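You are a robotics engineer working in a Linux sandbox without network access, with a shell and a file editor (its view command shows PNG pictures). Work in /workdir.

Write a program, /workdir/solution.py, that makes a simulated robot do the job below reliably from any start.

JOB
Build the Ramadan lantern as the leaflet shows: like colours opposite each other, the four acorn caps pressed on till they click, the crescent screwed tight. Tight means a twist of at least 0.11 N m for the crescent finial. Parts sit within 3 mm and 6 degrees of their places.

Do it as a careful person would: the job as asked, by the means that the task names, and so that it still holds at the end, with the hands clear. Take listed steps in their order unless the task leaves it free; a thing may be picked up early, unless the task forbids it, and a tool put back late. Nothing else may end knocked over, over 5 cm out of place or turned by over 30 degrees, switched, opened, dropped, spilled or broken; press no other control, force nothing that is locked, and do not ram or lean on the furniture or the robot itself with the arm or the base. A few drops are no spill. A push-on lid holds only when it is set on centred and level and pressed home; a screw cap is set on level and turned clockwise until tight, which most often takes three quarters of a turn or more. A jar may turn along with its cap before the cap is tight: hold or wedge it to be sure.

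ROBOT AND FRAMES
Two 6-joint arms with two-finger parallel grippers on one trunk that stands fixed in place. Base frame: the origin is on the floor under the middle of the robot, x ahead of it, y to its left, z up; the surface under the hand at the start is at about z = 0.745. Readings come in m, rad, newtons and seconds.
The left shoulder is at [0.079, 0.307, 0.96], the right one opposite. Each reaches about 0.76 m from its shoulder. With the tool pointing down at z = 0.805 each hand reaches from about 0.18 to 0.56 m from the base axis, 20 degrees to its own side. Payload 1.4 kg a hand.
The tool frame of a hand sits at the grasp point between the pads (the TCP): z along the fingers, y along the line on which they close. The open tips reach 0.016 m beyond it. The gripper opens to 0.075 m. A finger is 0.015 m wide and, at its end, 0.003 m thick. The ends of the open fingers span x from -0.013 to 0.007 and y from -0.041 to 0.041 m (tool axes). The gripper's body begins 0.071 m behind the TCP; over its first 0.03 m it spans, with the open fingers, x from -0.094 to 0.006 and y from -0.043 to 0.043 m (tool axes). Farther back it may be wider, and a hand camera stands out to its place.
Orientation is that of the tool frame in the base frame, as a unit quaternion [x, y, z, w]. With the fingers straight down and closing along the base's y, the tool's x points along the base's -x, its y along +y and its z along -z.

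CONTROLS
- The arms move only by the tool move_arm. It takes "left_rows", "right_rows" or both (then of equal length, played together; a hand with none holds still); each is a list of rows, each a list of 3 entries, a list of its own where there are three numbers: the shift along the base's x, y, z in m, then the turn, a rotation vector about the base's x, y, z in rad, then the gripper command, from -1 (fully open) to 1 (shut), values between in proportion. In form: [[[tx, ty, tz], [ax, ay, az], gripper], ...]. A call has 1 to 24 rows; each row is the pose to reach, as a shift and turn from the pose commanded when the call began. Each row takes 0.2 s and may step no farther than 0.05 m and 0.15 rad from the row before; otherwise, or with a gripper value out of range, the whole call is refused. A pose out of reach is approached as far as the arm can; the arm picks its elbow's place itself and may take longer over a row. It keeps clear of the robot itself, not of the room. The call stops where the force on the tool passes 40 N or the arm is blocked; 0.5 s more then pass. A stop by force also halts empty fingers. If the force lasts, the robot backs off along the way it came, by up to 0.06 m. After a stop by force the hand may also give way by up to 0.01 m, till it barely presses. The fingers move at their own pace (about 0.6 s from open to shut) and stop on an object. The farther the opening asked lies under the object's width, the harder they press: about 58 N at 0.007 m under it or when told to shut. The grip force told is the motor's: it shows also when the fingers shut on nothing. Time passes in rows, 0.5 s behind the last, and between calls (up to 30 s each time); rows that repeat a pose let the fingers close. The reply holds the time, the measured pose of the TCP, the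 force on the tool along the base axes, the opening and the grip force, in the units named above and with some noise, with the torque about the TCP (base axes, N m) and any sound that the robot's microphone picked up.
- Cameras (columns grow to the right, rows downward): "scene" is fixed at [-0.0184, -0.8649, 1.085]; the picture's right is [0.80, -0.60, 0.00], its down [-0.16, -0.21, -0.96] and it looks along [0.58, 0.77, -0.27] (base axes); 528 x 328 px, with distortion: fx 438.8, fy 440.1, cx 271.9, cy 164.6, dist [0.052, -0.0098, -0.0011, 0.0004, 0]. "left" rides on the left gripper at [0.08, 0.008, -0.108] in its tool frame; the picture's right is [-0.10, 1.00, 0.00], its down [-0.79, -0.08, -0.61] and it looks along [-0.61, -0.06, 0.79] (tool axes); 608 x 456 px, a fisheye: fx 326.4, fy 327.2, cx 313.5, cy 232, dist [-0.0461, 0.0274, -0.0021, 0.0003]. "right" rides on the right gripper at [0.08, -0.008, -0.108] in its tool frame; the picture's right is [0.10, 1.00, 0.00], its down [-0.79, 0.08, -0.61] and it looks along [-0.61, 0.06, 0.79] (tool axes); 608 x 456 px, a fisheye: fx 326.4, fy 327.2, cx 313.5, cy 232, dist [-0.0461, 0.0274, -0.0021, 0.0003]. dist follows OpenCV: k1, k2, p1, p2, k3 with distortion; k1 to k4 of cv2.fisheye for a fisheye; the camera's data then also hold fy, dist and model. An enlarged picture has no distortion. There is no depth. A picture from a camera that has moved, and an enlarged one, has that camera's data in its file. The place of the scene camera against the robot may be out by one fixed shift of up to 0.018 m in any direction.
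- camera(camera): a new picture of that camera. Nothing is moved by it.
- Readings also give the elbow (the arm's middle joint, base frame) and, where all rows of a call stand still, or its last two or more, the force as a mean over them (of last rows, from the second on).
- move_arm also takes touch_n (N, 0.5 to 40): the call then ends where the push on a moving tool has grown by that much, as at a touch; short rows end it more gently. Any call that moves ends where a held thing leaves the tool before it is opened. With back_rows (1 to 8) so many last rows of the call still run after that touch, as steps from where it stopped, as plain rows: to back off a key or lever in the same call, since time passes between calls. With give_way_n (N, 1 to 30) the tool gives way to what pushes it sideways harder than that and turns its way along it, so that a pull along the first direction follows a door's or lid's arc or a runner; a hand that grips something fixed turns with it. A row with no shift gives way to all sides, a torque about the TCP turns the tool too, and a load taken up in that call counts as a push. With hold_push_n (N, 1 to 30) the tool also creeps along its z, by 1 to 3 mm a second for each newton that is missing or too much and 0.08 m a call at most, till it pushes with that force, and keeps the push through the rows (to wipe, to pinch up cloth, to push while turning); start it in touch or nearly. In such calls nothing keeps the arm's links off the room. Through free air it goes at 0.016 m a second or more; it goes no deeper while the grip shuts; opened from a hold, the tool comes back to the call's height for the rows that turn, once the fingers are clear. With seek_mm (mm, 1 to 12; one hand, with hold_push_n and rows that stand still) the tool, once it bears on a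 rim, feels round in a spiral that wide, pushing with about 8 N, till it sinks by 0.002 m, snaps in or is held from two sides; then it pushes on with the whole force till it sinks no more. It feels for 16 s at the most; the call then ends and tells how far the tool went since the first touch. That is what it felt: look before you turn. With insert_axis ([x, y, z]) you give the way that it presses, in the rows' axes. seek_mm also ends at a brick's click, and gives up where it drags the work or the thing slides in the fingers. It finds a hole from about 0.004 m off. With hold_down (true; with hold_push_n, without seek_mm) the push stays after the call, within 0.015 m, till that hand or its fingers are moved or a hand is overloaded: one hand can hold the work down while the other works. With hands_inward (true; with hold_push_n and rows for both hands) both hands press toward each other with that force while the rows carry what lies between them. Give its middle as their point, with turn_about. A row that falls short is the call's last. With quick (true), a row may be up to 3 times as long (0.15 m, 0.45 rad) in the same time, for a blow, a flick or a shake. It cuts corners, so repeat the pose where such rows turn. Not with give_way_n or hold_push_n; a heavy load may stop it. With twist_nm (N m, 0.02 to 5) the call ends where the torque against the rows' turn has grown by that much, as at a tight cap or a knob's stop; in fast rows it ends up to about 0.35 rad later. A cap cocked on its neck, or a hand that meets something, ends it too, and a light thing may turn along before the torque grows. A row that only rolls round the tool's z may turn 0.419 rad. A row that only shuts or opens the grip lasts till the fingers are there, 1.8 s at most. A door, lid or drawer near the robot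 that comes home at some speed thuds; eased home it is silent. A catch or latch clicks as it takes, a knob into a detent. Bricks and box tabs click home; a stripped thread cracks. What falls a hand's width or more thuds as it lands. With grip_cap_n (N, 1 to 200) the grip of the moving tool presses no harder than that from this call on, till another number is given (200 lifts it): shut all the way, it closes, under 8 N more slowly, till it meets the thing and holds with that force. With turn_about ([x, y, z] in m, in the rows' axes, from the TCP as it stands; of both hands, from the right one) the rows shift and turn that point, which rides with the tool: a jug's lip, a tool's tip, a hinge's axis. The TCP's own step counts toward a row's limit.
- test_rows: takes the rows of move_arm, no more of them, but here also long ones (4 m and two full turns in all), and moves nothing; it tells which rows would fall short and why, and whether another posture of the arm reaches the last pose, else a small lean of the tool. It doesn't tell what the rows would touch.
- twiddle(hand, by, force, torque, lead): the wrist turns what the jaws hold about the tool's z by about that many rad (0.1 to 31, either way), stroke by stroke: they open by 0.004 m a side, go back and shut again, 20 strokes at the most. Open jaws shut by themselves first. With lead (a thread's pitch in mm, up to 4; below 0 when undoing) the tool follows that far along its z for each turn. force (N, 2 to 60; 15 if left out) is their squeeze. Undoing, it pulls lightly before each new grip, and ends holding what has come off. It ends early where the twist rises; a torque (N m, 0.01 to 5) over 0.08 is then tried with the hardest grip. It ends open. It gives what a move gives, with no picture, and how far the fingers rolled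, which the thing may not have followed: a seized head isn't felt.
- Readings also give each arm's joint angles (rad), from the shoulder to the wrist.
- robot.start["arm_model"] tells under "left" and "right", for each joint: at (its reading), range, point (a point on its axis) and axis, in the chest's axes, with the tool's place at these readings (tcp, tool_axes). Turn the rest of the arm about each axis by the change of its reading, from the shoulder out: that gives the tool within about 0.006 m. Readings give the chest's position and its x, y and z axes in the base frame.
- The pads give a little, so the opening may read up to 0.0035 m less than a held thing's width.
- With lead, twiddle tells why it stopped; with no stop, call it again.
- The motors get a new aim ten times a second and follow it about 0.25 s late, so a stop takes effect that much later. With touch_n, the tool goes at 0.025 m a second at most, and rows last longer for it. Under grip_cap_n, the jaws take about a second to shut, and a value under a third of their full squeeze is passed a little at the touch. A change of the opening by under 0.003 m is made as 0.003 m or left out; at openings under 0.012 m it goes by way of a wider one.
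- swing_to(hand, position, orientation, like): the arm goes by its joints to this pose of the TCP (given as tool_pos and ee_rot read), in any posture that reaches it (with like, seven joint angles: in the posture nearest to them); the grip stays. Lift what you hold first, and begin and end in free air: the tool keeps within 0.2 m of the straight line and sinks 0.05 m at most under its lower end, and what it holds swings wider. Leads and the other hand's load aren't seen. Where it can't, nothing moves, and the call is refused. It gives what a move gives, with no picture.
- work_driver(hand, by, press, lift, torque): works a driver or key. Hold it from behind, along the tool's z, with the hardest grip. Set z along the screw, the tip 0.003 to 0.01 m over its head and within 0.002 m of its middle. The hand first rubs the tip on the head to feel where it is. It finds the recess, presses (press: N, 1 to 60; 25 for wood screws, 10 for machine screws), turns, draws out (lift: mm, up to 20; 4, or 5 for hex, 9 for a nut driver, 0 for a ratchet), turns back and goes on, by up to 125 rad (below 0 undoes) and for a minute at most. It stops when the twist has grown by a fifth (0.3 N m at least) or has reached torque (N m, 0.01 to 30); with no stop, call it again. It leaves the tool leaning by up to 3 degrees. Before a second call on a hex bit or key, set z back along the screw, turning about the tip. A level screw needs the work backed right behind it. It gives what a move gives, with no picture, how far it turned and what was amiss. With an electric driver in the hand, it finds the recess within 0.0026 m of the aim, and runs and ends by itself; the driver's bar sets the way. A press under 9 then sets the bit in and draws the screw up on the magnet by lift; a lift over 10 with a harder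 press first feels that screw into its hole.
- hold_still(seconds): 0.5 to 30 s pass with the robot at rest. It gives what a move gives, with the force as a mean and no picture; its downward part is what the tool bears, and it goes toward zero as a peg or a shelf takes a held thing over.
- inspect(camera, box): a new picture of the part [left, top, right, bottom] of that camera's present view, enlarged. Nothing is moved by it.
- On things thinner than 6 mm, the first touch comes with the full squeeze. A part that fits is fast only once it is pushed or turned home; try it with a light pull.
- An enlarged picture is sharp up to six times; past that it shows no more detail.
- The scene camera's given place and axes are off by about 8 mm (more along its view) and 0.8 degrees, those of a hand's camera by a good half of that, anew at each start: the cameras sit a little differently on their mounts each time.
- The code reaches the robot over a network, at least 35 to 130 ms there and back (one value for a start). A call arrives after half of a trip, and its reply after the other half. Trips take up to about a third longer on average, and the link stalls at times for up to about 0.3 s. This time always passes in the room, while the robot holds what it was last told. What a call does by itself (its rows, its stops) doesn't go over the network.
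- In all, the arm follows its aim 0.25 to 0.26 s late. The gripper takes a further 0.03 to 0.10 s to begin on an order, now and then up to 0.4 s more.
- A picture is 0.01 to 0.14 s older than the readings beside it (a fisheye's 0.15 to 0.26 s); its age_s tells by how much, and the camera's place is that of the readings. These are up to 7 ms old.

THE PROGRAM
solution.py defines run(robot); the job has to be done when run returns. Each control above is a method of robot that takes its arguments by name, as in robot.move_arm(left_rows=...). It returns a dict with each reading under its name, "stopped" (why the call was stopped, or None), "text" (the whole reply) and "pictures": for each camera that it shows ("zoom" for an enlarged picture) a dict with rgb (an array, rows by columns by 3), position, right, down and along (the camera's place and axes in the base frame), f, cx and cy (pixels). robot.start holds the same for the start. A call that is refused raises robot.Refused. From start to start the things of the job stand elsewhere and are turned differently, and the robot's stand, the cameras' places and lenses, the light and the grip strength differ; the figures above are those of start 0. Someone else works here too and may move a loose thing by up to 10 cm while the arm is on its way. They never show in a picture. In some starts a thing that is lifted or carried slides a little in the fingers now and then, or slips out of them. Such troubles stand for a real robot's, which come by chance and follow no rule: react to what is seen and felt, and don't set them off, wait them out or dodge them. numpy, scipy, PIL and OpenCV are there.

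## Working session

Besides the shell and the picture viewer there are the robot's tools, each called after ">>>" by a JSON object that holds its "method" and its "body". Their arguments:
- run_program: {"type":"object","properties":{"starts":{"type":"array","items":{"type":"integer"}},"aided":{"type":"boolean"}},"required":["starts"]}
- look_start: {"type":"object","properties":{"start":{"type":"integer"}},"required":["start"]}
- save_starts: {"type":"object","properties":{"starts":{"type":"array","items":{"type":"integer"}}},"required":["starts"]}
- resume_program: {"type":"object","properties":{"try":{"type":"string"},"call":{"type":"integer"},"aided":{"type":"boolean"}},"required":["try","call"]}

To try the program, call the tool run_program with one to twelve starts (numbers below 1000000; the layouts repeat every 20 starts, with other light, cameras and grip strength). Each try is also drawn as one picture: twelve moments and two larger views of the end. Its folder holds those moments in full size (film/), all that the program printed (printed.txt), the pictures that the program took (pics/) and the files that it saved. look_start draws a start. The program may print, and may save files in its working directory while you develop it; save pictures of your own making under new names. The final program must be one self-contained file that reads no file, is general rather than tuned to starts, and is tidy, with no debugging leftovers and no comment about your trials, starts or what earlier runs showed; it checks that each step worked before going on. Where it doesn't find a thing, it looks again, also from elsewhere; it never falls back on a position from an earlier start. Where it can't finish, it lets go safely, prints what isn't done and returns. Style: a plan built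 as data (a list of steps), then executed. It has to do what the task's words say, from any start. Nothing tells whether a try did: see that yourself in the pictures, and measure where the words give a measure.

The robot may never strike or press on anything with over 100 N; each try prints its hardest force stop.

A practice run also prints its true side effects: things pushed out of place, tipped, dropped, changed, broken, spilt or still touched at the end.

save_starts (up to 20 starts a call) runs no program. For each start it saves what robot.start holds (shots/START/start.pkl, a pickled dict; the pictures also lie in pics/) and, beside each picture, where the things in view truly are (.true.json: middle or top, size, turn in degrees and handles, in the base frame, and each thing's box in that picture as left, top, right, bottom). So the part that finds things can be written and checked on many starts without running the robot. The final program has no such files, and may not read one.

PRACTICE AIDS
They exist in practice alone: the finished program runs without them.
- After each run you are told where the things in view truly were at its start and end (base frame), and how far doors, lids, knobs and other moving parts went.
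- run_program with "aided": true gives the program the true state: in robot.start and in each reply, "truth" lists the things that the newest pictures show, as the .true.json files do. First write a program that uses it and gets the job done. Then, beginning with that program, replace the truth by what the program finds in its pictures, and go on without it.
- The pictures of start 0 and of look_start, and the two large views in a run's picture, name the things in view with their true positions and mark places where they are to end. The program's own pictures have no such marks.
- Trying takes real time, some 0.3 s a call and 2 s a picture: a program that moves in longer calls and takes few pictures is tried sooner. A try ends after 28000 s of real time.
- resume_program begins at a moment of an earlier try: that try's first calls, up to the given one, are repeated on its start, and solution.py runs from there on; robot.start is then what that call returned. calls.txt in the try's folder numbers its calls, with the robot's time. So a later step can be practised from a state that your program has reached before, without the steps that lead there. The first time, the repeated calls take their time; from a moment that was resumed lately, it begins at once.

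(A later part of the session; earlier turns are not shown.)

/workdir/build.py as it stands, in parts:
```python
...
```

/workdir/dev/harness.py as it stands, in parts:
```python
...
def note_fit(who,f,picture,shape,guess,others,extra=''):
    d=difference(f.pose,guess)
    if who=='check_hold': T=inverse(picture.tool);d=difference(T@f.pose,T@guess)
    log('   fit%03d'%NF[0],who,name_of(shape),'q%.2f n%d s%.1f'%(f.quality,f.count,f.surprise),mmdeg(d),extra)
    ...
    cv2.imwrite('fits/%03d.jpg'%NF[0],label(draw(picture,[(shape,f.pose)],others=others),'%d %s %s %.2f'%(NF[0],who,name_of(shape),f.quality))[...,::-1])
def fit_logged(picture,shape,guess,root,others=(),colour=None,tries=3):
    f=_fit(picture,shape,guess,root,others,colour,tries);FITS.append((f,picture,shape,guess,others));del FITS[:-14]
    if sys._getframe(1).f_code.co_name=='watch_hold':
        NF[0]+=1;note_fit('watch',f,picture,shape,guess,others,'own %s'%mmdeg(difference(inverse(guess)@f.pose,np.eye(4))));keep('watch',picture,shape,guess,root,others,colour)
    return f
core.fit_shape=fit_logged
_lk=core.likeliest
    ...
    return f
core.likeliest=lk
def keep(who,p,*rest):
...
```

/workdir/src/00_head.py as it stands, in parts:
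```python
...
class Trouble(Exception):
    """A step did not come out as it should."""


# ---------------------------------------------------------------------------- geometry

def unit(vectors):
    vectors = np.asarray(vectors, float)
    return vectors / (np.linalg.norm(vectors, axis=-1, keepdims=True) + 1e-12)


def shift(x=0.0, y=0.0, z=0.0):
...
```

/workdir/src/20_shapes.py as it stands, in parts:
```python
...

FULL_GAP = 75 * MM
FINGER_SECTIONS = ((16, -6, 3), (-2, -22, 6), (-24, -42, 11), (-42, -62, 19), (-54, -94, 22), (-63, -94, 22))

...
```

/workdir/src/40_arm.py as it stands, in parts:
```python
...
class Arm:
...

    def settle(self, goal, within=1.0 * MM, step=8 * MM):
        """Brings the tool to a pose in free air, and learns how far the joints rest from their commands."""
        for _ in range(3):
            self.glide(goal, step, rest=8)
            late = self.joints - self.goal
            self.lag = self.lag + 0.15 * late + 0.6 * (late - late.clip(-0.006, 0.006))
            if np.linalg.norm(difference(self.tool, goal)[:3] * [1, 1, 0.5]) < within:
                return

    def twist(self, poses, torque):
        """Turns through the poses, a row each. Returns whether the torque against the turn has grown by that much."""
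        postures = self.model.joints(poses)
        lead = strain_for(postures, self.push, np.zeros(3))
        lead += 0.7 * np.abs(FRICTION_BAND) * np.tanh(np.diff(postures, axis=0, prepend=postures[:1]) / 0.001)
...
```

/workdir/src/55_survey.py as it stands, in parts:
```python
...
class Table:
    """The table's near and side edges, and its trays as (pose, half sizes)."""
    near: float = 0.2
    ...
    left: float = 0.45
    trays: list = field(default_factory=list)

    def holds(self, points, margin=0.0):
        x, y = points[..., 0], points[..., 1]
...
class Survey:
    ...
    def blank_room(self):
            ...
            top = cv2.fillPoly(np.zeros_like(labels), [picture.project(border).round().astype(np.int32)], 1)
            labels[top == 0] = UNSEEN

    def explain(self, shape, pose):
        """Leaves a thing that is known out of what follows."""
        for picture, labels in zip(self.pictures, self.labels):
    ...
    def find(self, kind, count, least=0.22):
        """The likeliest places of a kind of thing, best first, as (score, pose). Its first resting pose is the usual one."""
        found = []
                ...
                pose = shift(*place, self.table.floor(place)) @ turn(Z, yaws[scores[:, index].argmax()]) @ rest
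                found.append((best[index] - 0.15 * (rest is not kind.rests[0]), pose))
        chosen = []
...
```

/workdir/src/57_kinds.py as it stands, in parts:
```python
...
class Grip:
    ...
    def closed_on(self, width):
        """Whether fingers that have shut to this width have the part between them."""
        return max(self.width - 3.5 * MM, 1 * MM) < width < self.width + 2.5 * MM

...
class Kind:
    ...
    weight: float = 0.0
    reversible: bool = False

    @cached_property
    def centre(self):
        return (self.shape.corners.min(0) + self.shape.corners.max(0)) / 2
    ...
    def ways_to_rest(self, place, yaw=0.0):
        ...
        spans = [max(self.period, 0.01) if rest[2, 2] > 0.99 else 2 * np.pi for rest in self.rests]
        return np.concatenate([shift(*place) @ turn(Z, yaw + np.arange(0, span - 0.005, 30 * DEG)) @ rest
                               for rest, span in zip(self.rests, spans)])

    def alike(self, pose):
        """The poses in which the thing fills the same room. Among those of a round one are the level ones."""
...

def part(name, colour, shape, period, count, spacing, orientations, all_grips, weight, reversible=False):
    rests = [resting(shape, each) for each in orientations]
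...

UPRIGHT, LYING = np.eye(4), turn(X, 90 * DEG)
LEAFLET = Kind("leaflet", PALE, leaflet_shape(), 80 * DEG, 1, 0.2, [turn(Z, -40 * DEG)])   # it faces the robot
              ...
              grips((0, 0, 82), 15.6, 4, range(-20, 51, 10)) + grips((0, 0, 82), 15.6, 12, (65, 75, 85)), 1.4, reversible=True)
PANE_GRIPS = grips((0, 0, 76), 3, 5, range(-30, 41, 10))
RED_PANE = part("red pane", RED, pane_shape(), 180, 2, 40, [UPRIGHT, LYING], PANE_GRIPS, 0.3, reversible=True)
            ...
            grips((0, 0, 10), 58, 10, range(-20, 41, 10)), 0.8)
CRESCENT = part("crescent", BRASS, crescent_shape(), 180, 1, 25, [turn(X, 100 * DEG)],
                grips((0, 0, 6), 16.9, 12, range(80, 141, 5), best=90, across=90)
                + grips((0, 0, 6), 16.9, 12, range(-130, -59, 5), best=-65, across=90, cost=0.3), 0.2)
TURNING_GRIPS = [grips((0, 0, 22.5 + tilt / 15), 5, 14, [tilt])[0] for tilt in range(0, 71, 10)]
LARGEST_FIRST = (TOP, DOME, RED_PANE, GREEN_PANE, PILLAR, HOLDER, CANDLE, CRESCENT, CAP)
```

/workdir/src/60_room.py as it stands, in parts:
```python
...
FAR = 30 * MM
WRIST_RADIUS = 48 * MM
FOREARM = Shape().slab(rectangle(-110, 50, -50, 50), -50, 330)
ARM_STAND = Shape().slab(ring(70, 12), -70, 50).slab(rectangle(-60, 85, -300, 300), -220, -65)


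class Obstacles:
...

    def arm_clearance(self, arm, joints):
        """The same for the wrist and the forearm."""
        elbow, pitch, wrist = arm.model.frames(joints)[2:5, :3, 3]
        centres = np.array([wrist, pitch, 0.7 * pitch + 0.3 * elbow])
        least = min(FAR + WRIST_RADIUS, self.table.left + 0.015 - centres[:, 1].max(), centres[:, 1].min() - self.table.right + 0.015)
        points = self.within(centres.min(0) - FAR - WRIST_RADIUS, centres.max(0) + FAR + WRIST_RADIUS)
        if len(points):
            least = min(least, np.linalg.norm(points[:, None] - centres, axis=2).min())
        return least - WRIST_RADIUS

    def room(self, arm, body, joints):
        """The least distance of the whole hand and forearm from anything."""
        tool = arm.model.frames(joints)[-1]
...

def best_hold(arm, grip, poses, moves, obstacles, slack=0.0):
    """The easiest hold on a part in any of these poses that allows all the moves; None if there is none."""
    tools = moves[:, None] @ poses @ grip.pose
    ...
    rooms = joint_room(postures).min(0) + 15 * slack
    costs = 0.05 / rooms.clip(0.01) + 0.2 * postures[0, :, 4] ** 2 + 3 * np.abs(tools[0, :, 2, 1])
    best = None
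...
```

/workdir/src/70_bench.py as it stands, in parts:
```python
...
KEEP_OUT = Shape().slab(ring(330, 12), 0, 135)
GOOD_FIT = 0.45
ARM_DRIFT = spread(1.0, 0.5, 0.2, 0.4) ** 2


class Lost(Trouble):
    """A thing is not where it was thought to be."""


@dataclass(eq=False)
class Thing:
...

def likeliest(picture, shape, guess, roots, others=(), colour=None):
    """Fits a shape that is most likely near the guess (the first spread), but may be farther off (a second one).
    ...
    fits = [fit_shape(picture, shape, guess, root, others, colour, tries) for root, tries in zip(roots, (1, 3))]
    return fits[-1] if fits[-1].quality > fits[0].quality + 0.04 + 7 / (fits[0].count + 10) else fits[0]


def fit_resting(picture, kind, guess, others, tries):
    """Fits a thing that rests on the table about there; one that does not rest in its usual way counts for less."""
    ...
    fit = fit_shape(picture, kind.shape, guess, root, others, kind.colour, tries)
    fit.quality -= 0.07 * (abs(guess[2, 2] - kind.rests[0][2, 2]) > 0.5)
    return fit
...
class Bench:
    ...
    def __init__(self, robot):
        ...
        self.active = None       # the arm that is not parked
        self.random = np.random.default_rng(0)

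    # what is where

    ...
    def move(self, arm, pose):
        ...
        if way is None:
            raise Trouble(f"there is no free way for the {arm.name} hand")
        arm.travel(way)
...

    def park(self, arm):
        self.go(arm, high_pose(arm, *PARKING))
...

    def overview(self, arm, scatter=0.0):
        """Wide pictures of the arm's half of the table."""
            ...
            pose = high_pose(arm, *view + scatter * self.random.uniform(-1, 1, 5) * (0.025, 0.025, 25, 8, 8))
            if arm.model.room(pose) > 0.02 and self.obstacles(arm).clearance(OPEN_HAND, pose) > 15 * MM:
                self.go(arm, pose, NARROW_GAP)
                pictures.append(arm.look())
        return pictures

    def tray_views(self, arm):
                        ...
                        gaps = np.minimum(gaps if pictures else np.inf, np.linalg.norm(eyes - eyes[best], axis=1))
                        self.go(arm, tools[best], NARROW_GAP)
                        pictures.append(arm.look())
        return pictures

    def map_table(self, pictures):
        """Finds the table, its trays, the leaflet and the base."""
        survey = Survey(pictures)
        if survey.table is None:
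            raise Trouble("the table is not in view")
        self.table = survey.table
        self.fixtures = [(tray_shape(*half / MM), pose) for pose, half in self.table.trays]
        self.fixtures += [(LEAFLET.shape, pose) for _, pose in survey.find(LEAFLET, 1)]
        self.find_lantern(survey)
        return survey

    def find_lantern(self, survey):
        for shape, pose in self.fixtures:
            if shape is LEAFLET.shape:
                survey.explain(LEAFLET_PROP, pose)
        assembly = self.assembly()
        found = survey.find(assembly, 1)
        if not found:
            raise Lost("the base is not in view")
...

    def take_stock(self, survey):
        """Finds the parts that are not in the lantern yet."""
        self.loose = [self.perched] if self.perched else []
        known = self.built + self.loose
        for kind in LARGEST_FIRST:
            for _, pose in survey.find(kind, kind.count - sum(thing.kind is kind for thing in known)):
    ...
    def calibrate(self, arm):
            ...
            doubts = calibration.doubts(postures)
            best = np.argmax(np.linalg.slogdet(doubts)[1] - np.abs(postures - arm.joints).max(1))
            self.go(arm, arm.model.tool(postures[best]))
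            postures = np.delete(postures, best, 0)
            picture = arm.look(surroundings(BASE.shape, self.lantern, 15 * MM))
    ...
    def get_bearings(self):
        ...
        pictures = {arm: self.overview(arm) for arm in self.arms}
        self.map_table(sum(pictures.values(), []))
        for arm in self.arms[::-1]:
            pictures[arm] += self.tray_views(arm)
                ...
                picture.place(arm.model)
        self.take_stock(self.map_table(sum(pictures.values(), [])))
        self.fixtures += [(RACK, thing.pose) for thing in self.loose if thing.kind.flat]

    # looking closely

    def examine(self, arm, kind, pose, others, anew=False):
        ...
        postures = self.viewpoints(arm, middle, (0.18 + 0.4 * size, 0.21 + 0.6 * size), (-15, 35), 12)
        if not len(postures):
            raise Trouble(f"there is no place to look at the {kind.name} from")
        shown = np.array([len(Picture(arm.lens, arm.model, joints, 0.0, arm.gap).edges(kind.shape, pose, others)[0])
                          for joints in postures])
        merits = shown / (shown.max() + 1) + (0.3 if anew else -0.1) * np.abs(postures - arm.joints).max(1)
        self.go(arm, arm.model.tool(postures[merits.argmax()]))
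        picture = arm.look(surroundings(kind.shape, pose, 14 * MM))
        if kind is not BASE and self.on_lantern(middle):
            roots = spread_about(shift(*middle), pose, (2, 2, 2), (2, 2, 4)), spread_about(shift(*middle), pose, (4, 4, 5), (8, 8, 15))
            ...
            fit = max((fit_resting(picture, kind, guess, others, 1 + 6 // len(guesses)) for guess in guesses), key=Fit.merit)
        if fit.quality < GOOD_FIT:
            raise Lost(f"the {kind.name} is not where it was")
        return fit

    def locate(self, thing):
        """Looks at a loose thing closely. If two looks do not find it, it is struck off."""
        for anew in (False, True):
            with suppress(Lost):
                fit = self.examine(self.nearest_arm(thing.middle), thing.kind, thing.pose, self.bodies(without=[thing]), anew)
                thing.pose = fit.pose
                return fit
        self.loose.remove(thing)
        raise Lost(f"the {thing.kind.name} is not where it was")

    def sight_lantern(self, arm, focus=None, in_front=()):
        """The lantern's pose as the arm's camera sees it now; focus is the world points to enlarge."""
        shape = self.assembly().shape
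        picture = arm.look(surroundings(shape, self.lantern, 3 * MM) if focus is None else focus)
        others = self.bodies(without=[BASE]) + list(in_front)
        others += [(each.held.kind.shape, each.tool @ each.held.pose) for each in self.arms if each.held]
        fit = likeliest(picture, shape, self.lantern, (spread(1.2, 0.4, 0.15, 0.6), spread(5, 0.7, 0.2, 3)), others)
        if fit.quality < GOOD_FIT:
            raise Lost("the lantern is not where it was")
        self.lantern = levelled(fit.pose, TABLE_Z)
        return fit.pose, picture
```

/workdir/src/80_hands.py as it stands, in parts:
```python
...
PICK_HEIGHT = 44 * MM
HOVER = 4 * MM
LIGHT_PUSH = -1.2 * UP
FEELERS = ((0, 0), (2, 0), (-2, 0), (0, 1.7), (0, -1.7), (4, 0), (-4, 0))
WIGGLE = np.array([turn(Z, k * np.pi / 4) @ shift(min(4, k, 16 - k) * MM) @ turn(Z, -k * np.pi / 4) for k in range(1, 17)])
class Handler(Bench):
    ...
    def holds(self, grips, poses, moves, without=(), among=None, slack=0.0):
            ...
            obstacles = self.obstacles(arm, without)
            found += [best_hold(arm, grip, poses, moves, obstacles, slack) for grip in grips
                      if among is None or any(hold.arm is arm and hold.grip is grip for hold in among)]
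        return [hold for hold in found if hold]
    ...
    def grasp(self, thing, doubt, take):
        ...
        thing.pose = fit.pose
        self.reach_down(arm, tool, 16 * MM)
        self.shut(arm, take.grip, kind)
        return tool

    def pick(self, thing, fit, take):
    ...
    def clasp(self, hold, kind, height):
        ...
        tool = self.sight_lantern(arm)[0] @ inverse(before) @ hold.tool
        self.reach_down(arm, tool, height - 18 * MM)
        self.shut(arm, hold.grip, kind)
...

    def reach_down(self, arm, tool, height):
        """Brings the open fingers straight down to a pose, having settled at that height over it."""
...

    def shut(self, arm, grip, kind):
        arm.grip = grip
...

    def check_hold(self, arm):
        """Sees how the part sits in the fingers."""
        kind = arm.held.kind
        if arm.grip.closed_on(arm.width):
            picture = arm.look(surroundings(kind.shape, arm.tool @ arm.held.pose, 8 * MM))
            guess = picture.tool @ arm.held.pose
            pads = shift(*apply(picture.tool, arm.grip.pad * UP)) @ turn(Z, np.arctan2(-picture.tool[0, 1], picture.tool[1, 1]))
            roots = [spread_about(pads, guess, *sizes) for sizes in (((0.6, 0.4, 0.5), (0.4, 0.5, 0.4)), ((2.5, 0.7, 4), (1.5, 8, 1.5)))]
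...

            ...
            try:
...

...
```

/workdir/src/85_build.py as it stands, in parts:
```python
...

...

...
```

```bash
cd /workdir && cp -r src /tmp/src_030 && cat > /tmp/e1.py <<'EOF'
from ed import *
# --- settle: no wind-up
span('src/40_arm.py','    def settle(','    def twist(','''    def settle(self, goal, within=1.0 * MM, step=8 * MM):
        """Brings the tool to a pose in free air, and learns how far the joints rest from their commands."""
        for _ in range(3):
            self.glide(goal, step, rest=8)
            off, late = difference(self.tool, goal)[:3], self.joints - self.goal
            if off[2] > 11 * MM:
                self.lag = USUAL_LAG
                raise Lost(f"something is under the {self.name} hand")
            self.lag = (self.lag + 0.15 * late + 0.6 * (late - late.clip(-0.006, 0.006))).clip(-0.018, 0.018)
            if np.linalg.norm(off * [1, 1, 0.5]) < within:
                return

''')
sub('src/70_bench.py','''class Lost(Trouble):
    """A thing is not where it was thought to be."""


''','')
sub('src/00_head.py','''    """A step did not come out as it should."""
''','''    """A step did not come out as it should."""


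class Lost(Trouble):
    """A thing is not where it was thought to be."""


class NoWay(Trouble):
    """A hand cannot get to a place."""
''')
# --- upright crescent, rests with odds
sub('src/57_kinds.py','''    reversible: bool = False

''','''    reversible: bool = False
    usual_rests: int = 1     # so many of the rests, from the first on, are common

''')
sub('src/57_kinds.py','''        return np.concatenate([shift(*place) @ turn(Z, yaw + np.arange(0, span - 0.005, 30 * DEG)) @ rest
''','''        return np.concatenate([shift(*place) @ turn(Z, yaw + wrapped(np.arange(0, span - 0.005, 30 * DEG), span)) @ rest
''')
sub('src/57_kinds.py','''    def alike(self, pose):''','''    def rests_oddly(self, pose):
        return all(abs(pose[2, 2] - rest[2, 2]) > 0.5 for rest in self.rests[:self.usual_rests])

    def alike(self, pose):''')
span('src/57_kinds.py','def part(','UPRIGHT, LYING','''def part(name, colour, shape, period, count, spacing, orientations, all_grips, weight, **traits):
    rests = [resting(shape, each) for each in orientations]
    return Kind(name, colour, shape, period * DEG, count, spacing * MM, rests, all_grips, weight, **traits)


''')
sub('src/57_kinds.py','PANE_GRIPS = grips((0, 0, 76), 3, 5, range(-30, 41, 10))','PANE_GRIPS = grips((0, 0, 76), 3, 5, range(10, 41, 5))   # less tilt would put a finger on a rod')
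span('src/57_kinds.py','CRESCENT = part(','LARGEST_FIRST','''TURNING_GRIPS = [grips((0, 0, 22.5 + tilt / 15), 5, 14, [tilt])[0] for tilt in range(0, 71, 10)]
CRESCENT = part("crescent", BRASS, crescent_shape(), 180, 1, 25, [turn(X, 100 * DEG), UPRIGHT],
                TURNING_GRIPS + grips((0, 0, 6), 16.9, 12, range(80, 141, 5), best=90, across=90)
                + grips((0, 0, 6), 16.9, 12, range(-130, -59, 5), best=-65, across=90, cost=0.3), 0.2, usual_rests=2)
''')
sub('src/55_survey.py','0.15 * (rest is not kind.rests[0])','0.15 * kind.rests_oddly(rest)')
sub('src/55_survey.py',' Its first resting pose is the usual one."""','"""')
sub('src/70_bench.py','0.07 * (abs(guess[2, 2] - kind.rests[0][2, 2]) > 0.5)','0.07 * kind.rests_oddly(guess)')
# --- guard of the robot's own body
span('src/60_room.py','    def arm_clearance(','    def room(','''    def arm_clearance(self, arm, joints):
        """The same for the wrist and the forearm, and for the hand's rail from the robot's body."""
        elbow, pitch, wrist = arm.model.frames(joints)[2:5, :3, 3]
        centres = np.array([wrist, pitch, 0.7 * pitch + 0.3 * elbow])
        least = min(FAR + WRIST_RADIUS, self.table.left + 0.015 - centres[:, 1].max(), centres[:, 1].min() - self.table.right + 0.015)
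        points = self.within(centres.min(0) - FAR - WRIST_RADIUS, centres.max(0) + FAR + WRIST_RADIUS)
        if len(points):
            least = min(least, np.linalg.norm(points[:, None] - centres, axis=2).min())
        beyond = apply(arm.nominal(joints), RAIL)[:, [X, Z]] - BODY_EDGE
        return min(least - WRIST_RADIUS, beyond.max(1).min())

''')
sub('src/60_room.py','''WRIST_RADIUS = 48 * MM
''','''WRIST_RADIUS = 48 * MM
BODY_EDGE = np.array([0.16, 0.91])   # the robot lets no hand come both nearer and lower than this
RAIL = np.array(list(itertools.product((-94, -60, -25, 6), (-43, 0, 43), (-88, -63)))) * MM
''')
sub('src/60_room.py','''def best_hold(arm, grip, poses, moves, obstacles, slack=0.0):
    """The easiest hold on a part in any of these poses that allows all the moves; None if there is none."""''','''def best_hold(arm, grip, poses, moves, obstacles, slack=0.0, bias=0.0):
    """The easiest hold on a part in any of these poses that allows all the moves; None if there is none."""''')
sub('src/60_room.py','    costs = 0.05 / rooms','    costs = bias + 0.05 / rooms')
sub('src/80_hands.py','''            found += [best_hold(arm, grip, poses, moves, obstacles, slack) for grip in grips
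                      if among''','''            found += [best_hold(arm, grip, poses, moves, obstacles, slack, self.whim * self.random.random(len(poses)))
                      for grip in grips if among''')
sub('src/70_bench.py','''        self.random = np.random.default_rng(0)
''','''        self.random = np.random.default_rng(0)
        self.whim = 0.0          # how much chance has a say in the choice of holds, so that tries differ
''')
sub('src/85_build.py','''            try:
                if attempt:''','''            self.whim = 0.5 * attempt
            try:
                if attempt:''')
# --- pegs
sub('src/20_shapes.py','RACK = ','PEG = Shape().slab(ring(4, 12), 0, 27)\nRACK = ')
# --- ways
sub('src/70_bench.py','raise Trouble(f"there is no free way','raise NoWay(f"there is no free way')
sub('src/70_bench.py','''    def park(self, arm):''','''    def go_to_best(self, go, arm, postures, merits):
        """Goes to the best of the postures to which there is a way, and returns its number."""
        for index in np.argsort(-merits)[:6]:
            with suppress(NoWay):
                go(arm, arm.model.tool(postures[index]))
                return index
        raise NoWay(f"there is no place for the {arm.name} hand to look from")

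    def park(self, arm):''')
EOF
PYTHONPATH=dev python3 /tmp/e1.py && python3 build.py && W=160 dev/said 030_start32 "cannot be got" 22 2 1
```

```text
 599.3 fit045 examine pillar q0.31 n193 s1.2 [54.1,3.7,27,66.3,-65.8,-72.8] 
 599.3 SAID While trying to slide pillar 3 over its rod: the pillar is not where it was
 674.1 stock [0.354 0.012] [('plate',472,-227),('dome',523,-347),('pane',517,311),('pane',393,417),('pane',519,419),('pane',389,315),('pillar',385,253,'lying'),
 689.4 fit046 examine pillar q0.76 n310 s1.9 [-0.7,-0,0.3,0.5,-0.2,76.5] 
 689.4 > grasp pillar left at [0.544 0.217 0.798] tilt 20 head -2 cost 0.66
 693.8 fit047 grasp pillar q0.77 n351 s0.7 [-0,-0,-0.1,-0.1,-0.1,0.3] far+0.00
 706.2 reach_down n12 off [-0.5,-0.2,-1.6,0,0.2,-0.2] z 89.3 w 28.1 
 709.9 fit048 check_hold pillar q0.80 n290 s1.7 [-0.3,0.8,-0.3,-0.6,0,-0.2] far+0.01
 713.2 > carry tilt 20 head -32 room 0.54
 713.2 fit049 check_hold pillar q0.77 n290 s0.7 [0.2,0,0.1,-0.1,0.2,-0.2] far+0.00
 713.2 fit050 sight_lantern lantern q0.66 n890 s1.4 [0.8,-0.2,-0.3,0,0.1,-0.4] far+0.00
 718.0 fit051 check_hold pillar q0.79 n290 s0.3 [-0.1,-0.1,0.1,0.1,-0.1,-0.1] far+0.00
 718.0 fit052 sight_lantern lantern q0.66 n857 s0.9 [0,0,-0.3,0,-0,0.1] far+0.00
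 727.6 feel_down n10 off [0.6,1.7,1.3,0,-0.1,0.2] z 200.5 w 15.7 
 732.5 feel_down n21 off [-0.5,-1.7,-2.7,0.2,-0,-0.3] z 196.4 w 15.7 
 737.8 insert n23 off [1.1,-0.2,1.2,-0.1,-0.1,-0] z 103.9 w 15.7 
 740.2 feel_down n9 off [0.7,-0.2,-1.9,0,-0,-0.1] z 96.0 w 15.7 
 741.9 release n5 off [1.2,0.6,-0.5,0.1,0.1,-0.1] z 95.5 w 15.7 
 747.9 fit053 sight_lantern lantern q0.69 n1133 s2.0 [-0.3,-0.4,-0.7,0.1,0,-0.2] far+0.01
 747.9 fit054 check_seat pillar q0.87 n255 s1.2 [0.3,0.5,-0.1,0.1,-0,-0.1] far+0.01
 747.9 STEP 7 slide pillar 4 over its rod
 752.6 fit055 examine pillar q0.66 n349 s0.4 [-93.2,-1.3,-0.2,-0.3,-1.1,178.3] 
 752.6 SAID While trying to slide pillar 4 over its rod: the pillar cannot be got at
 757.4 fit056 examine pillar q0.65 n350 s0.4 [94.1,-0,0.7,-0.5,-3.8,179.9] 
 757.4 SAID While trying to slide pillar 4 over its rod: the pillar cannot be got at
```

```bash
cd /workdir && cat > /tmp/e2.py <<'EOF'
from ed import *
F='src/70_bench.py'
span(F,'    def go_to_best(','    def park(','''    def go_to_best(self, go, arm, postures, merits):
        """Goes to the best of the postures to which there is a way, and returns its number."""
        for index in np.argsort(-merits)[:6]:
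            with suppress(NoWay):
                go(arm, arm.model.tool(postures[index]))
                return index
        raise NoWay(f"there is no place for the {arm.name} hand to look from")

''')
sub(F,'''            if arm.model.room(pose) > 0.02 and self.obstacles(arm).clearance(OPEN_HAND, pose) > 15 * MM:
                self.go(arm, pose, NARROW_GAP)
                pictures.append(arm.look())
        return pictures
''','''            if arm.model.room(pose) > 0.02 and self.obstacles(arm).clearance(OPEN_HAND, pose) > 15 * MM:
                pictures += self.glance(arm, pose)
        return pictures
''')
sub(F,'''    def overview(self, arm''','''    def glance(self, arm, pose):
        """A list with a wide picture from that pose; an empty one if there is no way to it."""
        with suppress(NoWay):
            self.go(arm, pose, NARROW_GAP)
            return [arm.look()]
        return []

    def overview(self, arm''')
sub(F,'''                        self.go(arm, tools[best], NARROW_GAP)
                        pictures.append(arm.look())
''','''                        pictures += self.glance(arm, tools[best])
''')
span(F,'    def map_table(','    def take_stock(','''    def map_table(self, pictures):
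        """Finds the table, its trays and the leaflet."""
        survey = Survey(pictures)
        if survey.table is None:
            raise Trouble("the table is not in view")
        self.table = survey.table
        self.fixtures = [(tray_shape(*half / MM), pose) for pose, half in self.table.trays]
        self.fixtures += [(LEAFLET.shape, pose) for _, pose in survey.find(LEAFLET, 1)]
        return survey

    def spot_lantern(self, survey):
        """A list with the lantern's rough pose; an empty one if it is not in view."""
        for shape, pose in self.fixtures:
            if shape is LEAFLET.shape:
                survey.explain(LEAFLET_PROP, pose)
        return [levelled(pose, TABLE_Z) for _, pose in survey.find(self.assembly(), 1)]

''')
sub(F,'''        self.loose = [self.perched] if self.perched else []
''','''        survey.explain(self.assembly().shape, self.lantern)
        self.loose = [self.perched] if self.perched else []
''')
sub(F,'''        self.find_lantern(survey)
        if len(arms) == 2:''','''        self.locate_lantern(arms[-1], [self.lantern] + self.spot_lantern(survey))
        if len(arms) == 2:''')
sub(F,'''            best = np.argmax(np.linalg.slogdet(doubts)[1] - np.abs(postures - arm.joints).max(1))
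            self.go(arm, arm.model.tool(postures[best]))
''','''            best = self.go_to_best(self.go, arm, postures, np.linalg.slogdet(doubts)[1] - np.abs(postures - arm.joints).max(1))
''')
span(F,'        self.map_table(sum(pictures.values(), []))\n','        for arm in self.arms[::-1]','''        spots = self.spot_lantern(self.map_table(sum(pictures.values(), [])))
        if not spots:
            raise Trouble("the base is not in view")
        self.lantern = spots[0]
''')
span(F,'        self.take_stock(self.map_table(','    # looking closely','''        survey = self.map_table(sum(pictures.values(), []))
        self.spot_lantern(survey)
        self.take_stock(survey)
        self.fixtures += [(STANDS[thing.kind], thing.pose) for thing in self.loose if thing.kind in STANDS and thing.pose[2, 2] > 0.9]

''')
span(F,'        if not len(postures):\n            raise Trouble(f"there is no place to look at the','        picture = arm.look(surroundings(kind.shape, pose, 14','''        shown = np.array([len(Picture(arm.lens, arm.model, joints, 0.0, arm.gap).edges(kind.shape, pose, others)[0])
                          for joints in postures])
        merits = shown / (shown.max(initial=0) + 1) + (0.3 if anew else -0.1) * np.abs(postures - arm.joints).max(1)
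        self.go_to_best(self.go, arm, postures, merits)
''')
sub(F,'if kind is not BASE and self.on_lantern(middle):','if kind.name != BASE.name and self.on_lantern(middle):')
sub(F,'''        if fit.quality < GOOD_FIT:
            raise Lost(f"the {kind.name} is not where it was")
        return fit
''','''        return fit
''')
span(F,'    def locate(self, thing):','    def sight_lantern(','''    def locate(self, thing):
        """Looks at a loose thing closely, and once more if the first look leaves a doubt. If it is not there, it is struck off."""
        there = self.nearest_arm(thing.middle), thing.kind, thing.pose, self.bodies(without=[thing])
        fit = self.examine(*there)
        if fit.quality < SURE_FIT:
            fit = max(fit, self.examine(*there, anew=True), key=Fit.merit)
        if fit.quality < GOOD_FIT:
            self.loose.remove(thing)
            raise Lost(f"the {thing.kind.name} is not where it was")
        thing.pose = fit.pose
        return fit

    def locate_lantern(self, arm, guesses):
        """Looks closely for the lantern at one rough pose after the other."""
        assembly = self.assembly()
        with self.avoiding(*[(assembly.shape, guess) for guess in guesses]):
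            for anew, guess in itertools.product((False, True), guesses):
                fit = self.examine(arm, assembly, turned_like(guess, self.lantern), self.bodies(without=[BASE]), anew)
                if fit.quality > GOOD_FIT:
                    return self.shift_lantern(turned_like(levelled(fit.pose, TABLE_Z), self.lantern))
        raise Lost("the lantern is not where it was")

''')
sub(F,'''def likeliest(''','''def turned_like(base, model):
    """Of the poses of the base that are a quarter turn apart, the one that is turned most like the model."""
    return max(BASE.alike(base), key=lambda pose: pose[:2, 0] @ model[:2, 0])


def likeliest(''')
sub(F,'GOOD_FIT = 0.45\n','GOOD_FIT, SURE_FIT = 0.45, 0.58\n')
sub('src/57_kinds.py','LARGEST_FIRST = ','STANDS = {PILLAR: PEG, RED_PANE: RACK, GREEN_PANE: RACK}\nLARGEST_FIRST = ')
F='src/85_build.py'
sub(F,'        self.lantern = levelled(self.examine(arm, BASE, self.lantern, self.bodies(without=[BASE])).pose, TABLE_Z)\n','        self.locate_lantern(arm, [self.lantern])\n')
sub(F,'        self.lantern = max(BASE.alike(self.lantern), key=lambda pose: pose[0, 0])\n','        self.lantern = turned_like(self.lantern, np.eye(4))\n')
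EOF
PYTHONPATH=dev python3 /tmp/e2.py && python3 build.py && sed -n '/def get_bearings/,/def sight_lantern/p' src/70_bench.py
```

```text
    def get_bearings(self):
        for arm in self.arms:
            arm.take_command()
        self.park(self.arms[1])
        pictures = {arm: self.overview(arm) for arm in self.arms}
        spots = self.spot_lantern(self.map_table(sum(pictures.values(), [])))
        if not spots:
            raise Trouble("the base is not in view")
        self.lantern = spots[0]
        for arm in self.arms[::-1]:
            pictures[arm] += self.tray_views(arm)
            with self.avoiding((KEEP_OUT, self.lantern)):
                self.calibrate(arm)
        self.square_up()
        for arm in self.arms:
            for picture in pictures[arm]:
                picture.place(arm.model)
        survey = self.map_table(sum(pictures.values(), []))
        self.spot_lantern(survey)
        self.take_stock(survey)
        self.fixtures += [(STANDS[thing.kind], thing.pose) for thing in self.loose if thing.kind in STANDS and thing.pose[2, 2] > 0.9]

    # looking closely

    def examine(self, arm, kind, pose, others, anew=False):
        """Goes where the thing shows well, nearby or (anew) far from here, and fits it there; the pose need only be rough."""
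        middle, size = kind.middle(pose), np.ptp(kind.shape.corners, axis=0).max()
        if self.active not in (None, arm):
            self.park(self.active)
        postures = self.viewpoints(arm, middle, (0.18 + 0.4 * size, 0.21 + 0.6 * size), (-15, 35), 12)
        shown = np.array([len(Picture(arm.lens, arm.model, joints, 0.0, arm.gap).edges(kind.shape, pose, others)[0])
                          for joints in postures])
        merits = shown / (shown.max(initial=0) + 1) + (0.3 if anew else -0.1) * np.abs(postures - arm.joints).max(1)
        self.go_to_best(self.go, arm, postures, merits)
        picture = arm.look(surroundings(kind.shape, pose, 14 * MM))
        if kind.name != BASE.name and self.on_lantern(middle):
            roots = spread_about(shift(*middle), pose, (2, 2, 2), (2, 2, 4)), spread_about(shift(*middle), pose, (4, 4, 5), (8, 8, 15))
            guesses = pose @ turn(Z, np.arange(0, anew * kind.period + 0.01, 30 * DEG))
            fit = max((likeliest(picture, kind.shape, guess, roots, others, kind.colour) for guess in guesses), key=Fit.merit)
        else:
            guesses = kind.ways_to_rest([*middle[:2], self.table.floor(middle)], yaw_of(pose))
            fit = max((fit_resting(picture, kind, guess, others, 1 + 6 // len(guesses)) for guess in guesses), key=Fit.merit)
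        return fit

    def locate(self, thing):
        """Looks at a loose thing closely, and once more if the first look leaves a doubt. If it is not there, it is struck off."""
        there = self.nearest_arm(thing.middle), thing.kind, thing.pose, self.bodies(without=[thing])
        fit = self.examine(*there)
        if fit.quality < SURE_FIT:
            fit = max(fit, self.examine(*there, anew=True), key=Fit.merit)
        if fit.quality < GOOD_FIT:
            self.loose.remove(thing)
            raise Lost(f"the {thing.kind.name} is not where it was")
        thing.pose = fit.pose
        return fit

    def locate_lantern(self, arm, guesses):
        """Looks closely for the lantern at one rough pose after the other."""
        assembly = self.assembly()
        with self.avoiding(*[(assembly.shape, guess) for guess in guesses]):
            for anew, guess in itertools.product((False, True), guesses):
                fit = self.examine(arm, assembly, turned_like(guess, self.lantern), self.bodies(without=[BASE]), anew)
                if fit.quality > GOOD_FIT:
                    return self.shift_lantern(turned_like(levelled(fit.pose, TABLE_Z), self.lantern))
        raise Lost("the lantern is not where it was")

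    def sight_lantern(self, arm, focus=None, in_front=()):
```

```bash
cd /workdir && cat > /tmp/e3.py <<'EOF'
from ed import *
F='src/55_survey.py'
sub(F,'''    """The table's near and side edges, and its trays as (pose, half sizes)."""''','''    """The table's near and side edges, its trays as (pose, half sizes), and the pose of each leaflet on it."""''')
sub(F,'''    trays: list = field(default_factory=list)
''','''    trays: list = field(default_factory=list)
    leaflets: list = field(default_factory=list)
''')
sub(F,'''            labels[top == 0] = UNSEEN
''','''            labels[top == 0] = UNSEEN
        for pose in self.table.leaflets:
            self.explain(LEAFLET_PROP, pose)
''')
F='src/70_bench.py'
span(F,'    def map_table(','    def take_stock(','''    def map_table(self, pictures):
        """Finds the table, its trays and the leaflet. Returns the survey of what else is there."""
        survey = Survey(pictures)
        if survey.table is None:
            raise Trouble("the table is not in view")
        self.table = replace(survey.table, leaflets=[pose for _, pose in survey.find(LEAFLET, 1)])
        self.fixtures = [(tray_shape(*half / MM), pose) for pose, half in self.table.trays]
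        self.fixtures += [(LEAFLET.shape, pose) for pose in self.table.leaflets]
        return Survey(pictures, self.table)

    def spot_lantern(self, survey):
        """A list with the lantern's rough pose; an empty one if it is not in view."""
        return [levelled(pose, TABLE_Z) for _, pose in survey.find(self.assembly(), 1)]

''')
sub(F,'''        survey = self.map_table(sum(pictures.values(), []))
        self.spot_lantern(survey)
        self.take_stock(survey)
''','''        self.take_stock(self.map_table(sum(pictures.values(), [])))
''')
sub(F,'''            fit = max((likeliest(picture, kind.shape, guess, roots, others, kind.colour) for guess in guesses), key=Fit.merit)
        else:
            guesses = kind.ways_to_rest([*middle[:2], self.table.floor(middle)], yaw_of(pose))
            fit = max((fit_resting(picture, kind, guess, others, 1 + 6 // len(guesses)) for guess in guesses), key=Fit.merit)
        return fit
''','''            return max((likeliest(picture, kind.shape, guess, roots, others, kind.colour) for guess in guesses), key=Fit.merit)
        guesses = kind.ways_to_rest([*middle[:2], self.table.floor(middle)], yaw_of(pose))
        return max((fit_resting(picture, kind, guess, others, 1 + 6 // len(guesses)) for guess in guesses), key=Fit.merit)
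''')
span(F,'def likeliest(','def fit_resting(','''def likeliest(picture, shape, guess, roots, others=(), colour=None, drops=()):
    """Fits a shape that is most likely near the guess (the first spread), but may be farther off (a second one).

    It may also have sunk by one of the drops. The fewer edges show, the clearer a less likely fit has to win.
    """
    near, *rivals = [fit_shape(picture, shape, guess, root, others, colour, tries) for root, tries in zip(roots, (1, 3))]
    if max(fit.quality for fit in [near, *rivals]) < CLEAR_FIT:
        rivals += [fit_shape(picture, shape, shift(z=-drop) @ guess, roots[-1], others, colour) for drop in drops]
    rival = max(rivals, key=lambda fit: fit.quality, default=near)
    return rival if rival.quality > near.quality + 0.04 + 7 / (near.count + 10) else near


''')
sub(F,'GOOD_FIT, SURE_FIT = 0.45, 0.58\n','GOOD_FIT, SURE_FIT, CLEAR_FIT = 0.45, 0.58, 0.66\n')
F='src/80_hands.py'
sub(F,'HOVER = 4 * MM\n','HOVER = 4 * MM\nSLIDES = (8 * MM, 16 * MM, 24 * MM)\n')
span(F,'    def check_hold(','    def watch_hold(','''    def check_hold(self, arm):
        """Sees how the part sits in the fingers; it may have slid down in them."""
        kind, pose = arm.held.kind, arm.tool @ arm.held.pose
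        if arm.width > EMPTY:
            picture = arm.look(np.vstack([surroundings(kind.shape, shift(z=-drop) @ pose, 8 * MM) for drop in (0, SLIDES[0])]))
            guess = picture.tool @ arm.held.pose
            pads = shift(*apply(picture.tool, arm.grip.pad * UP)) @ turn(Z, np.arctan2(-picture.tool[0, 1], picture.tool[1, 1]))
            roots = [spread_about(pads, guess, *sizes) for sizes in (((0.6, 0.4, 0.5), (0.4, 0.5, 0.4)), ((2.5, 0.7, 4), (1.5, 8, 1.5)))]
            fit = likeliest(picture, kind.shape, guess, roots[:1 if kind.flat else 2], self.bodies(), kind.colour, SLIDES)
            if fit.quality > GOOD_FIT:
                arm.held.pose = inverse(picture.tool) @ fit.pose
            if fit.quality > GOOD_FIT or (fit.count < 50 or kind.flat) and arm.grip.closed_on(arm.width):
                return
        raise Lost(f"the {kind.name} is not in the fingers as it should be")

''')
span(F,'''            if not len(postures):
                raise Trouble(f"there is no place to look''','''            tools = watcher''','')
sub(F,'''                self.move(watcher, tools[np.argmax(facing.clip(max=0.7) - 0.1 * np.abs(postures - watcher.joints).max(1))])
''','''                self.go_to_best(self.move, watcher, postures, facing.clip(max=0.7) - 0.1 * np.abs(postures - watcher.joints).max(1))
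''')
sub(F,'''        fit = fit_shape(picture, kind.shape, change @ pose, root, self.bodies() + [hand], kind.colour)
''','''        fit = likeliest(picture, kind.shape, change @ pose, [root, root], self.bodies() + [hand], kind.colour, SLIDES)
''')
sub(F,'surroundings(kind.shape, pose, 10 * MM), apply(lantern','surroundings(kind.shape, pose, 12 * MM), apply(lantern')
sub(F,'''        arm.settle(shift(z=10 * MM) @ tool)
        arm.glide(shift(z=-2 * MM) @ tool, 2 * MM, 5, LIGHT_PUSH)
        return self.release(arm)
''','''        arm.settle(shift(z=26 * MM) @ tool, 1.5 * MM)
        for height in (12, -2):
            arm.glide(shift(z=height * MM) @ tool, 2 * MM, 5, LIGHT_PUSH)
            if arm.tool[2, 3] > arm.aim[2, 3] + 1 * MM:
                break
        return self.release(arm)
''')
sub('src/57_kinds.py','max(self.width - 3.5 * MM, 1 * MM)','max(self.width - 3.5 * MM, EMPTY)')
sub('src/85_build.py','arm.width < 1 * MM','arm.width < EMPTY')
sub('src/20_shapes.py','FULL_GAP = 75 * MM\n','EMPTY, FULL_GAP = 1 * MM, 75 * MM\n')
# reach down
sub(F,'''        self.reach_down(arm, tool, 16 * MM)
        self.shut(arm, take.grip, kind)
        return tool
''','''        if self.reach_down(arm, tool, 16 * MM, 9 * MM) > 2.5 * MM:
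            obstacles = self.obstacles(arm, [thing])   # a finger may stand on a tray's rim: push the thing away from it
            tool = max(tool @ shift(y=np.array([0, 12, -12]) * MM), key=lambda pose: min(obstacles.clearance(take.grip.fingers, pose), 9 * MM))
            arm.glide(tool, 2 * MM)
        self.shut(arm, take.grip, kind)
        return tool
''')
sub(F,'self.reach_down(arm, tool, height - 18 * MM)','self.reach_down(arm, tool, height - 18 * MM, 3.5 * MM)')
span(F,'    def reach_down(','    def shut(','''    def reach_down(self, arm, tool, height, leeway):
        """Brings the open fingers straight down to a pose, having settled at that height over it. Returns how far over it they stay."""
        arm.way_out = arm.aim[2, 3]
        arm.settle(shift(z=height) @ tool, 1.8 * MM)
        for _ in range(3):
            arm.glide(tool, 4 * MM)
            off = difference(arm.tool, tool)[:3]
            if np.linalg.norm(off) < 1.8 * MM:
                break
        if off[2] > leeway or np.linalg.norm(off[:2]) > 5 * MM + 0.5 * off[2].clip(0):
            raise Lost("something is in the fingers' way")
        return off[2]

''')
# harness
F='dev/harness.py'
span(F,'def fit_logged(','core.fit_shape=fit_logged','''def fit_logged(picture,shape,guess,root,others=(),colour=None,tries=3):
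    f=_fit(picture,shape,guess,root,others,colour,tries);FITS.append((f,picture,shape,guess,others));del FITS[:-40]
    return f
''')
span(F,'def lk(','core.likeliest=lk','''def lk(picture,shape,guess,roots,others=(),colour=None,drops=()):
    n0=[e[0] for e in FITS]
    f=_lk(picture,shape,guess,roots,others,colour,drops);who=sys._getframe(1).f_code.co_name;NF[0]+=1
    new=[e[0] for e in FITS if not any(e[0] is x for x in n0)];near=new[0]
    note_fit(who,f,picture,shape,guess,others,('FAR ' if f is not near else '')+' '.join('%.2f'%x.quality for x in new))
    keep(who,picture,shape,guess,roots,others,colour)
    return f
''')
sub(F,"if who=='check_hold':","if who in('check_hold','watch_hold'):")
EOF
PYTHONPATH=dev python3 /tmp/e3.py && python3 build.py && grep -h "reach_down" runs/030_start*/log.txt | python3 -c "
import sys,re,numpy as np
r=[(l.strip()[:100],np.array([float(x) for x in re.search(r'off \[([^\]]*)\]',l).group(1).split(',')[:3]])) for l in sys.stdin]
for l,o in r:
    if np.linalg.norm(o)>3.3: print(l)
" | head -50
```

```text
520.2      reach_down  n12 off [-2.1, 0.7, -3.4, 0.2, 0.4, 0.1] z 87.7 F [-1.7, -0.8, -0.2] w 28.8
1078.4      reach_down  n12 off [2.0, -3.0, 1.2, -0.3, -0.4, -0.1] z 25.1 F [1.4, -1.8, 0.5] w 28.2
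1083.3      reach_down  n9  off [1.1, -3.2, 1.4, -0.2, -0.5, 0.1] z 25.3 F [-0.7, 0.5, 1.0] w 28.2
1601.7      reach_down  n9  off [-0.1, -1.6, -3.0, -0.1, -0.1, 0.0] z 23.6 F [3.1, 0.3, -0.6] w 30.4
2595.1      reach_down  n9  off [3.2, 1.6, -1.6, 0.1, 0.1, 0.1] z 214.5 F [-3.1, 4.8, -2.0] w 18.0
684.8      reach_down  n12 off [-1.5, 0.2, -3.1, -0.3, 0.6, -0.0] z 82.7 F [-6.4, 0.3, -1.4] w 18.2
821.1      reach_down  n12 off [-1.7, 0.6, -3.4, -0.1, 0.1, 0.1] z 80.8 F [1.4, 0.5, -0.3] w 18.2
1590.3      reach_down  n12 off [-3.4, 0.7, -1.5, -0.1, 0.4, 0.1] z 21.8 F [-4.7, -1.3, 0.5] w 70.8
909.0      reach_down  n12 off [-1.1, 3.6, 1.4, 0.5, -0.2, 0.4] z 134.2 F [2.2, -0.2, 0.1] w 28.2
768.8      reach_down  n12 off [1.1, 2.1, 2.6, 0.0, -0.3, 0.4] z 89.8 F [-6.7, -1.3, 0.2] w 18.1
771.1      reach_down  n9  off [2.4, 2.4, 3.0, -0.0, -0.2, -0.1] z 90.1 F [2.6, 0.6, 0.6] w 18.1
1153.4      reach_down  n12 off [1.8, 1.7, 3.8, -0.1, -0.5, 0.0] z 28.8 F [-5.3, 0.1, 0.3] w 28.1
1155.8      reach_down  n9  off [1.9, -0.9, 4.0, -0.1, -0.6, -0.2] z 28.9 F [1.4, 0.3, -0.2] w 28.1
1158.2      reach_down  n9  off [2.9, 0.1, 3.5, 0.0, -0.6, 0.0] z 28.5 F [-0.2, 0.0, 2.1] w 28.1
1253.0      reach_down  n12 off [1.8, 0.8, 2.8, 0.1, -0.0, 0.1] z 28.4 F [-1.9, -1.0, 1.6] w 28.1
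1257.7      reach_down  n9  off [1.5, -1.9, 3.1, 0.1, -0.4, -0.2] z 28.6 F [0.4, -0.5, 1.9] w 28.1
1355.4      reach_down  n12 off [1.1, 0.3, 3.4, -0.2, -0.6, -0.1] z 28.5 F [-3.6, -0.6, 0.6] w 28.1
1357.8      reach_down  n9  off [1.0, 1.2, 3.7, -0.2, -0.5, 0.1] z 28.8 F [5.1, 0.9, 0.6] w 28.1
1538.4      reach_down  n12 off [1.6, 2.1, 3.0, -0.3, -0.5, 0.2] z 29.8 F [2.3, -0.9, 0.2] w 28.1
2278.2      reach_down  n15 off [-1.1, 2.4, 2.1, 0.1, -0.2, 0.3] z 219.0 F [3.7, 3.0, 1.1] w 17.9
1050.7      reach_down  n12 off [2.2, 2.3, 5.3, 0.5, -0.2, -0.3] z 27.9 F [-0.9, -0.6, 3.4] w 33.1
1053.1      reach_down  n9  off [2.8, 2.1, 5.5, 0.8, -0.3, -0.5] z 28.1 F [0.4, 0.0, 2.3] w 33.1
1055.7      reach_down  n9  off [3.2, 1.8, 5.3, 0.9, -0.2, -0.4] z 27.9 F [0.7, 0.7, 3.3] w 33.1
1150.5      reach_down  n12 off [3.9, -0.2, 7.6, 0.2, -1.0, 0.1] z 31.8 F [-5.8, 0.9, 0.9] w 28.1
1152.9      reach_down  n9  off [4.6, -0.2, 7.5, -0.0, -1.0, -0.1] z 31.7 F [0.8, -0.4, 2.3] w 28.1
1155.4      reach_down  n9  off [4.4, -1.2, 7.5, -0.2, -1.1, 0.0] z 31.7 F [-0.5, -0.3, 2.5] w 28.1
760.0      reach_down  n12 off [-0.8, -3.3, -3.1, -0.4, 0.3, -0.2] z 84.3 F [-9.0, -0.5, -1.5] w 18.
961.6      reach_down  n12 off [1.3, 1.7, 3.7, 0.0, -0.5, 0.1] z 30.4 F [3.0, 1.2, 0.4] w 68.7
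1487.3      reach_down  n12 off [3.0, -0.3, 4.2, 0.3, -0.7, -0.0] z 22.5 F [2.0, 1.4, 0.8] w 27.9
1489.7      reach_down  n9  off [2.4, 0.8, 4.3, 0.3, -0.5, 0.1] z 22.6 F [2.7, 1.1, 0.6] w 27.9
1492.0      reach_down  n9  off [4.0, 1.0, 4.3, -0.0, -1.1, 0.3] z 22.6 F [6.1, 3.3, 0.8] w 27.9
1594.5      reach_down  n12 off [2.1, 2.2, 3.7, -0.1, -0.6, 0.3] z 23.0 F [1.7, 1.4, 0.8] w 27.9
1596.9      reach_down  n9  off [3.2, 0.7, 3.8, 0.1, -0.8, 0.1] z 23.1 F [0.1, 0.9, 0.1] w 27.9
1599.3      reach_down  n9  off [3.2, 0.5, 3.7, 0.1, -0.8, 0.1] z 23.1 F [0.3, -1.0, 0.6] w 27.9
1687.8      reach_down  n12 off [1.6, 1.6, 5.6, -0.2, -0.4, 0.3] z 23.0 F [1.2, 0.8, -0.2] w 27.9
1690.2      reach_down  n9  off [2.0, 1.7, 5.3, 0.0, -0.3, 0.3] z 22.7 F [0.2, -0.3, 0.0] w 27.9
1692.5      reach_down  n9  off [2.9, 0.6, 5.2, 0.2, -0.7, 0.1] z 22.6 F [8.8, 3.0, 1.1] w 27.9
1879.3      reach_down  n12 off [2.8, -0.6, 6.6, 0.0, -0.7, -0.3] z 25.8 F [9.2, 4.4, -1.0] w 28.2
1881.7      reach_down  n9  off [1.1, -1.6, 5.1, -0.1, -0.3, -0.2] z 24.2 F [-6.8, -4.0, 0.9] w 28.2
1884.0      reach_down  n9  off [1.0, 0.1, 3.4, -0.3, -0.5, -0.1] z 22.5 F [-11.6, -5.7, 2.3] w 28.2
230.4      reach_down  n9  off [-2.3, 1.8, -2.1, 0.4, 0.2, 0.1] z 28.4 F [-2.2, 3.4, -0.7] w 52.5
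1284.8      reach_down  n12 off [-0.7, -0.8, 5.0, 0.5, 0.2, -0.1] z 29.3 F [0.5, -1.2, 5.0] w 28.4
1287.2      reach_down  n9  off [-0.8, -0.7, 5.0, 0.6, 0.2, -0.1] z 29.3 F [-2.4, -0.5, 5.2] w 28.4
1289.6      reach_down  n9  off [-0.7, -0.9, 5.0, 0.7, 0.2, -0.4] z 29.3 F [-0.2, -0.1, 5.2] w 28.4
438.4      reach_down  n12 off [-0.8, 1.8, -2.9, -0.1, 0.4, -0.1] z 88.6 F [-5.1, 1.0, -0.8] w 28.8
```

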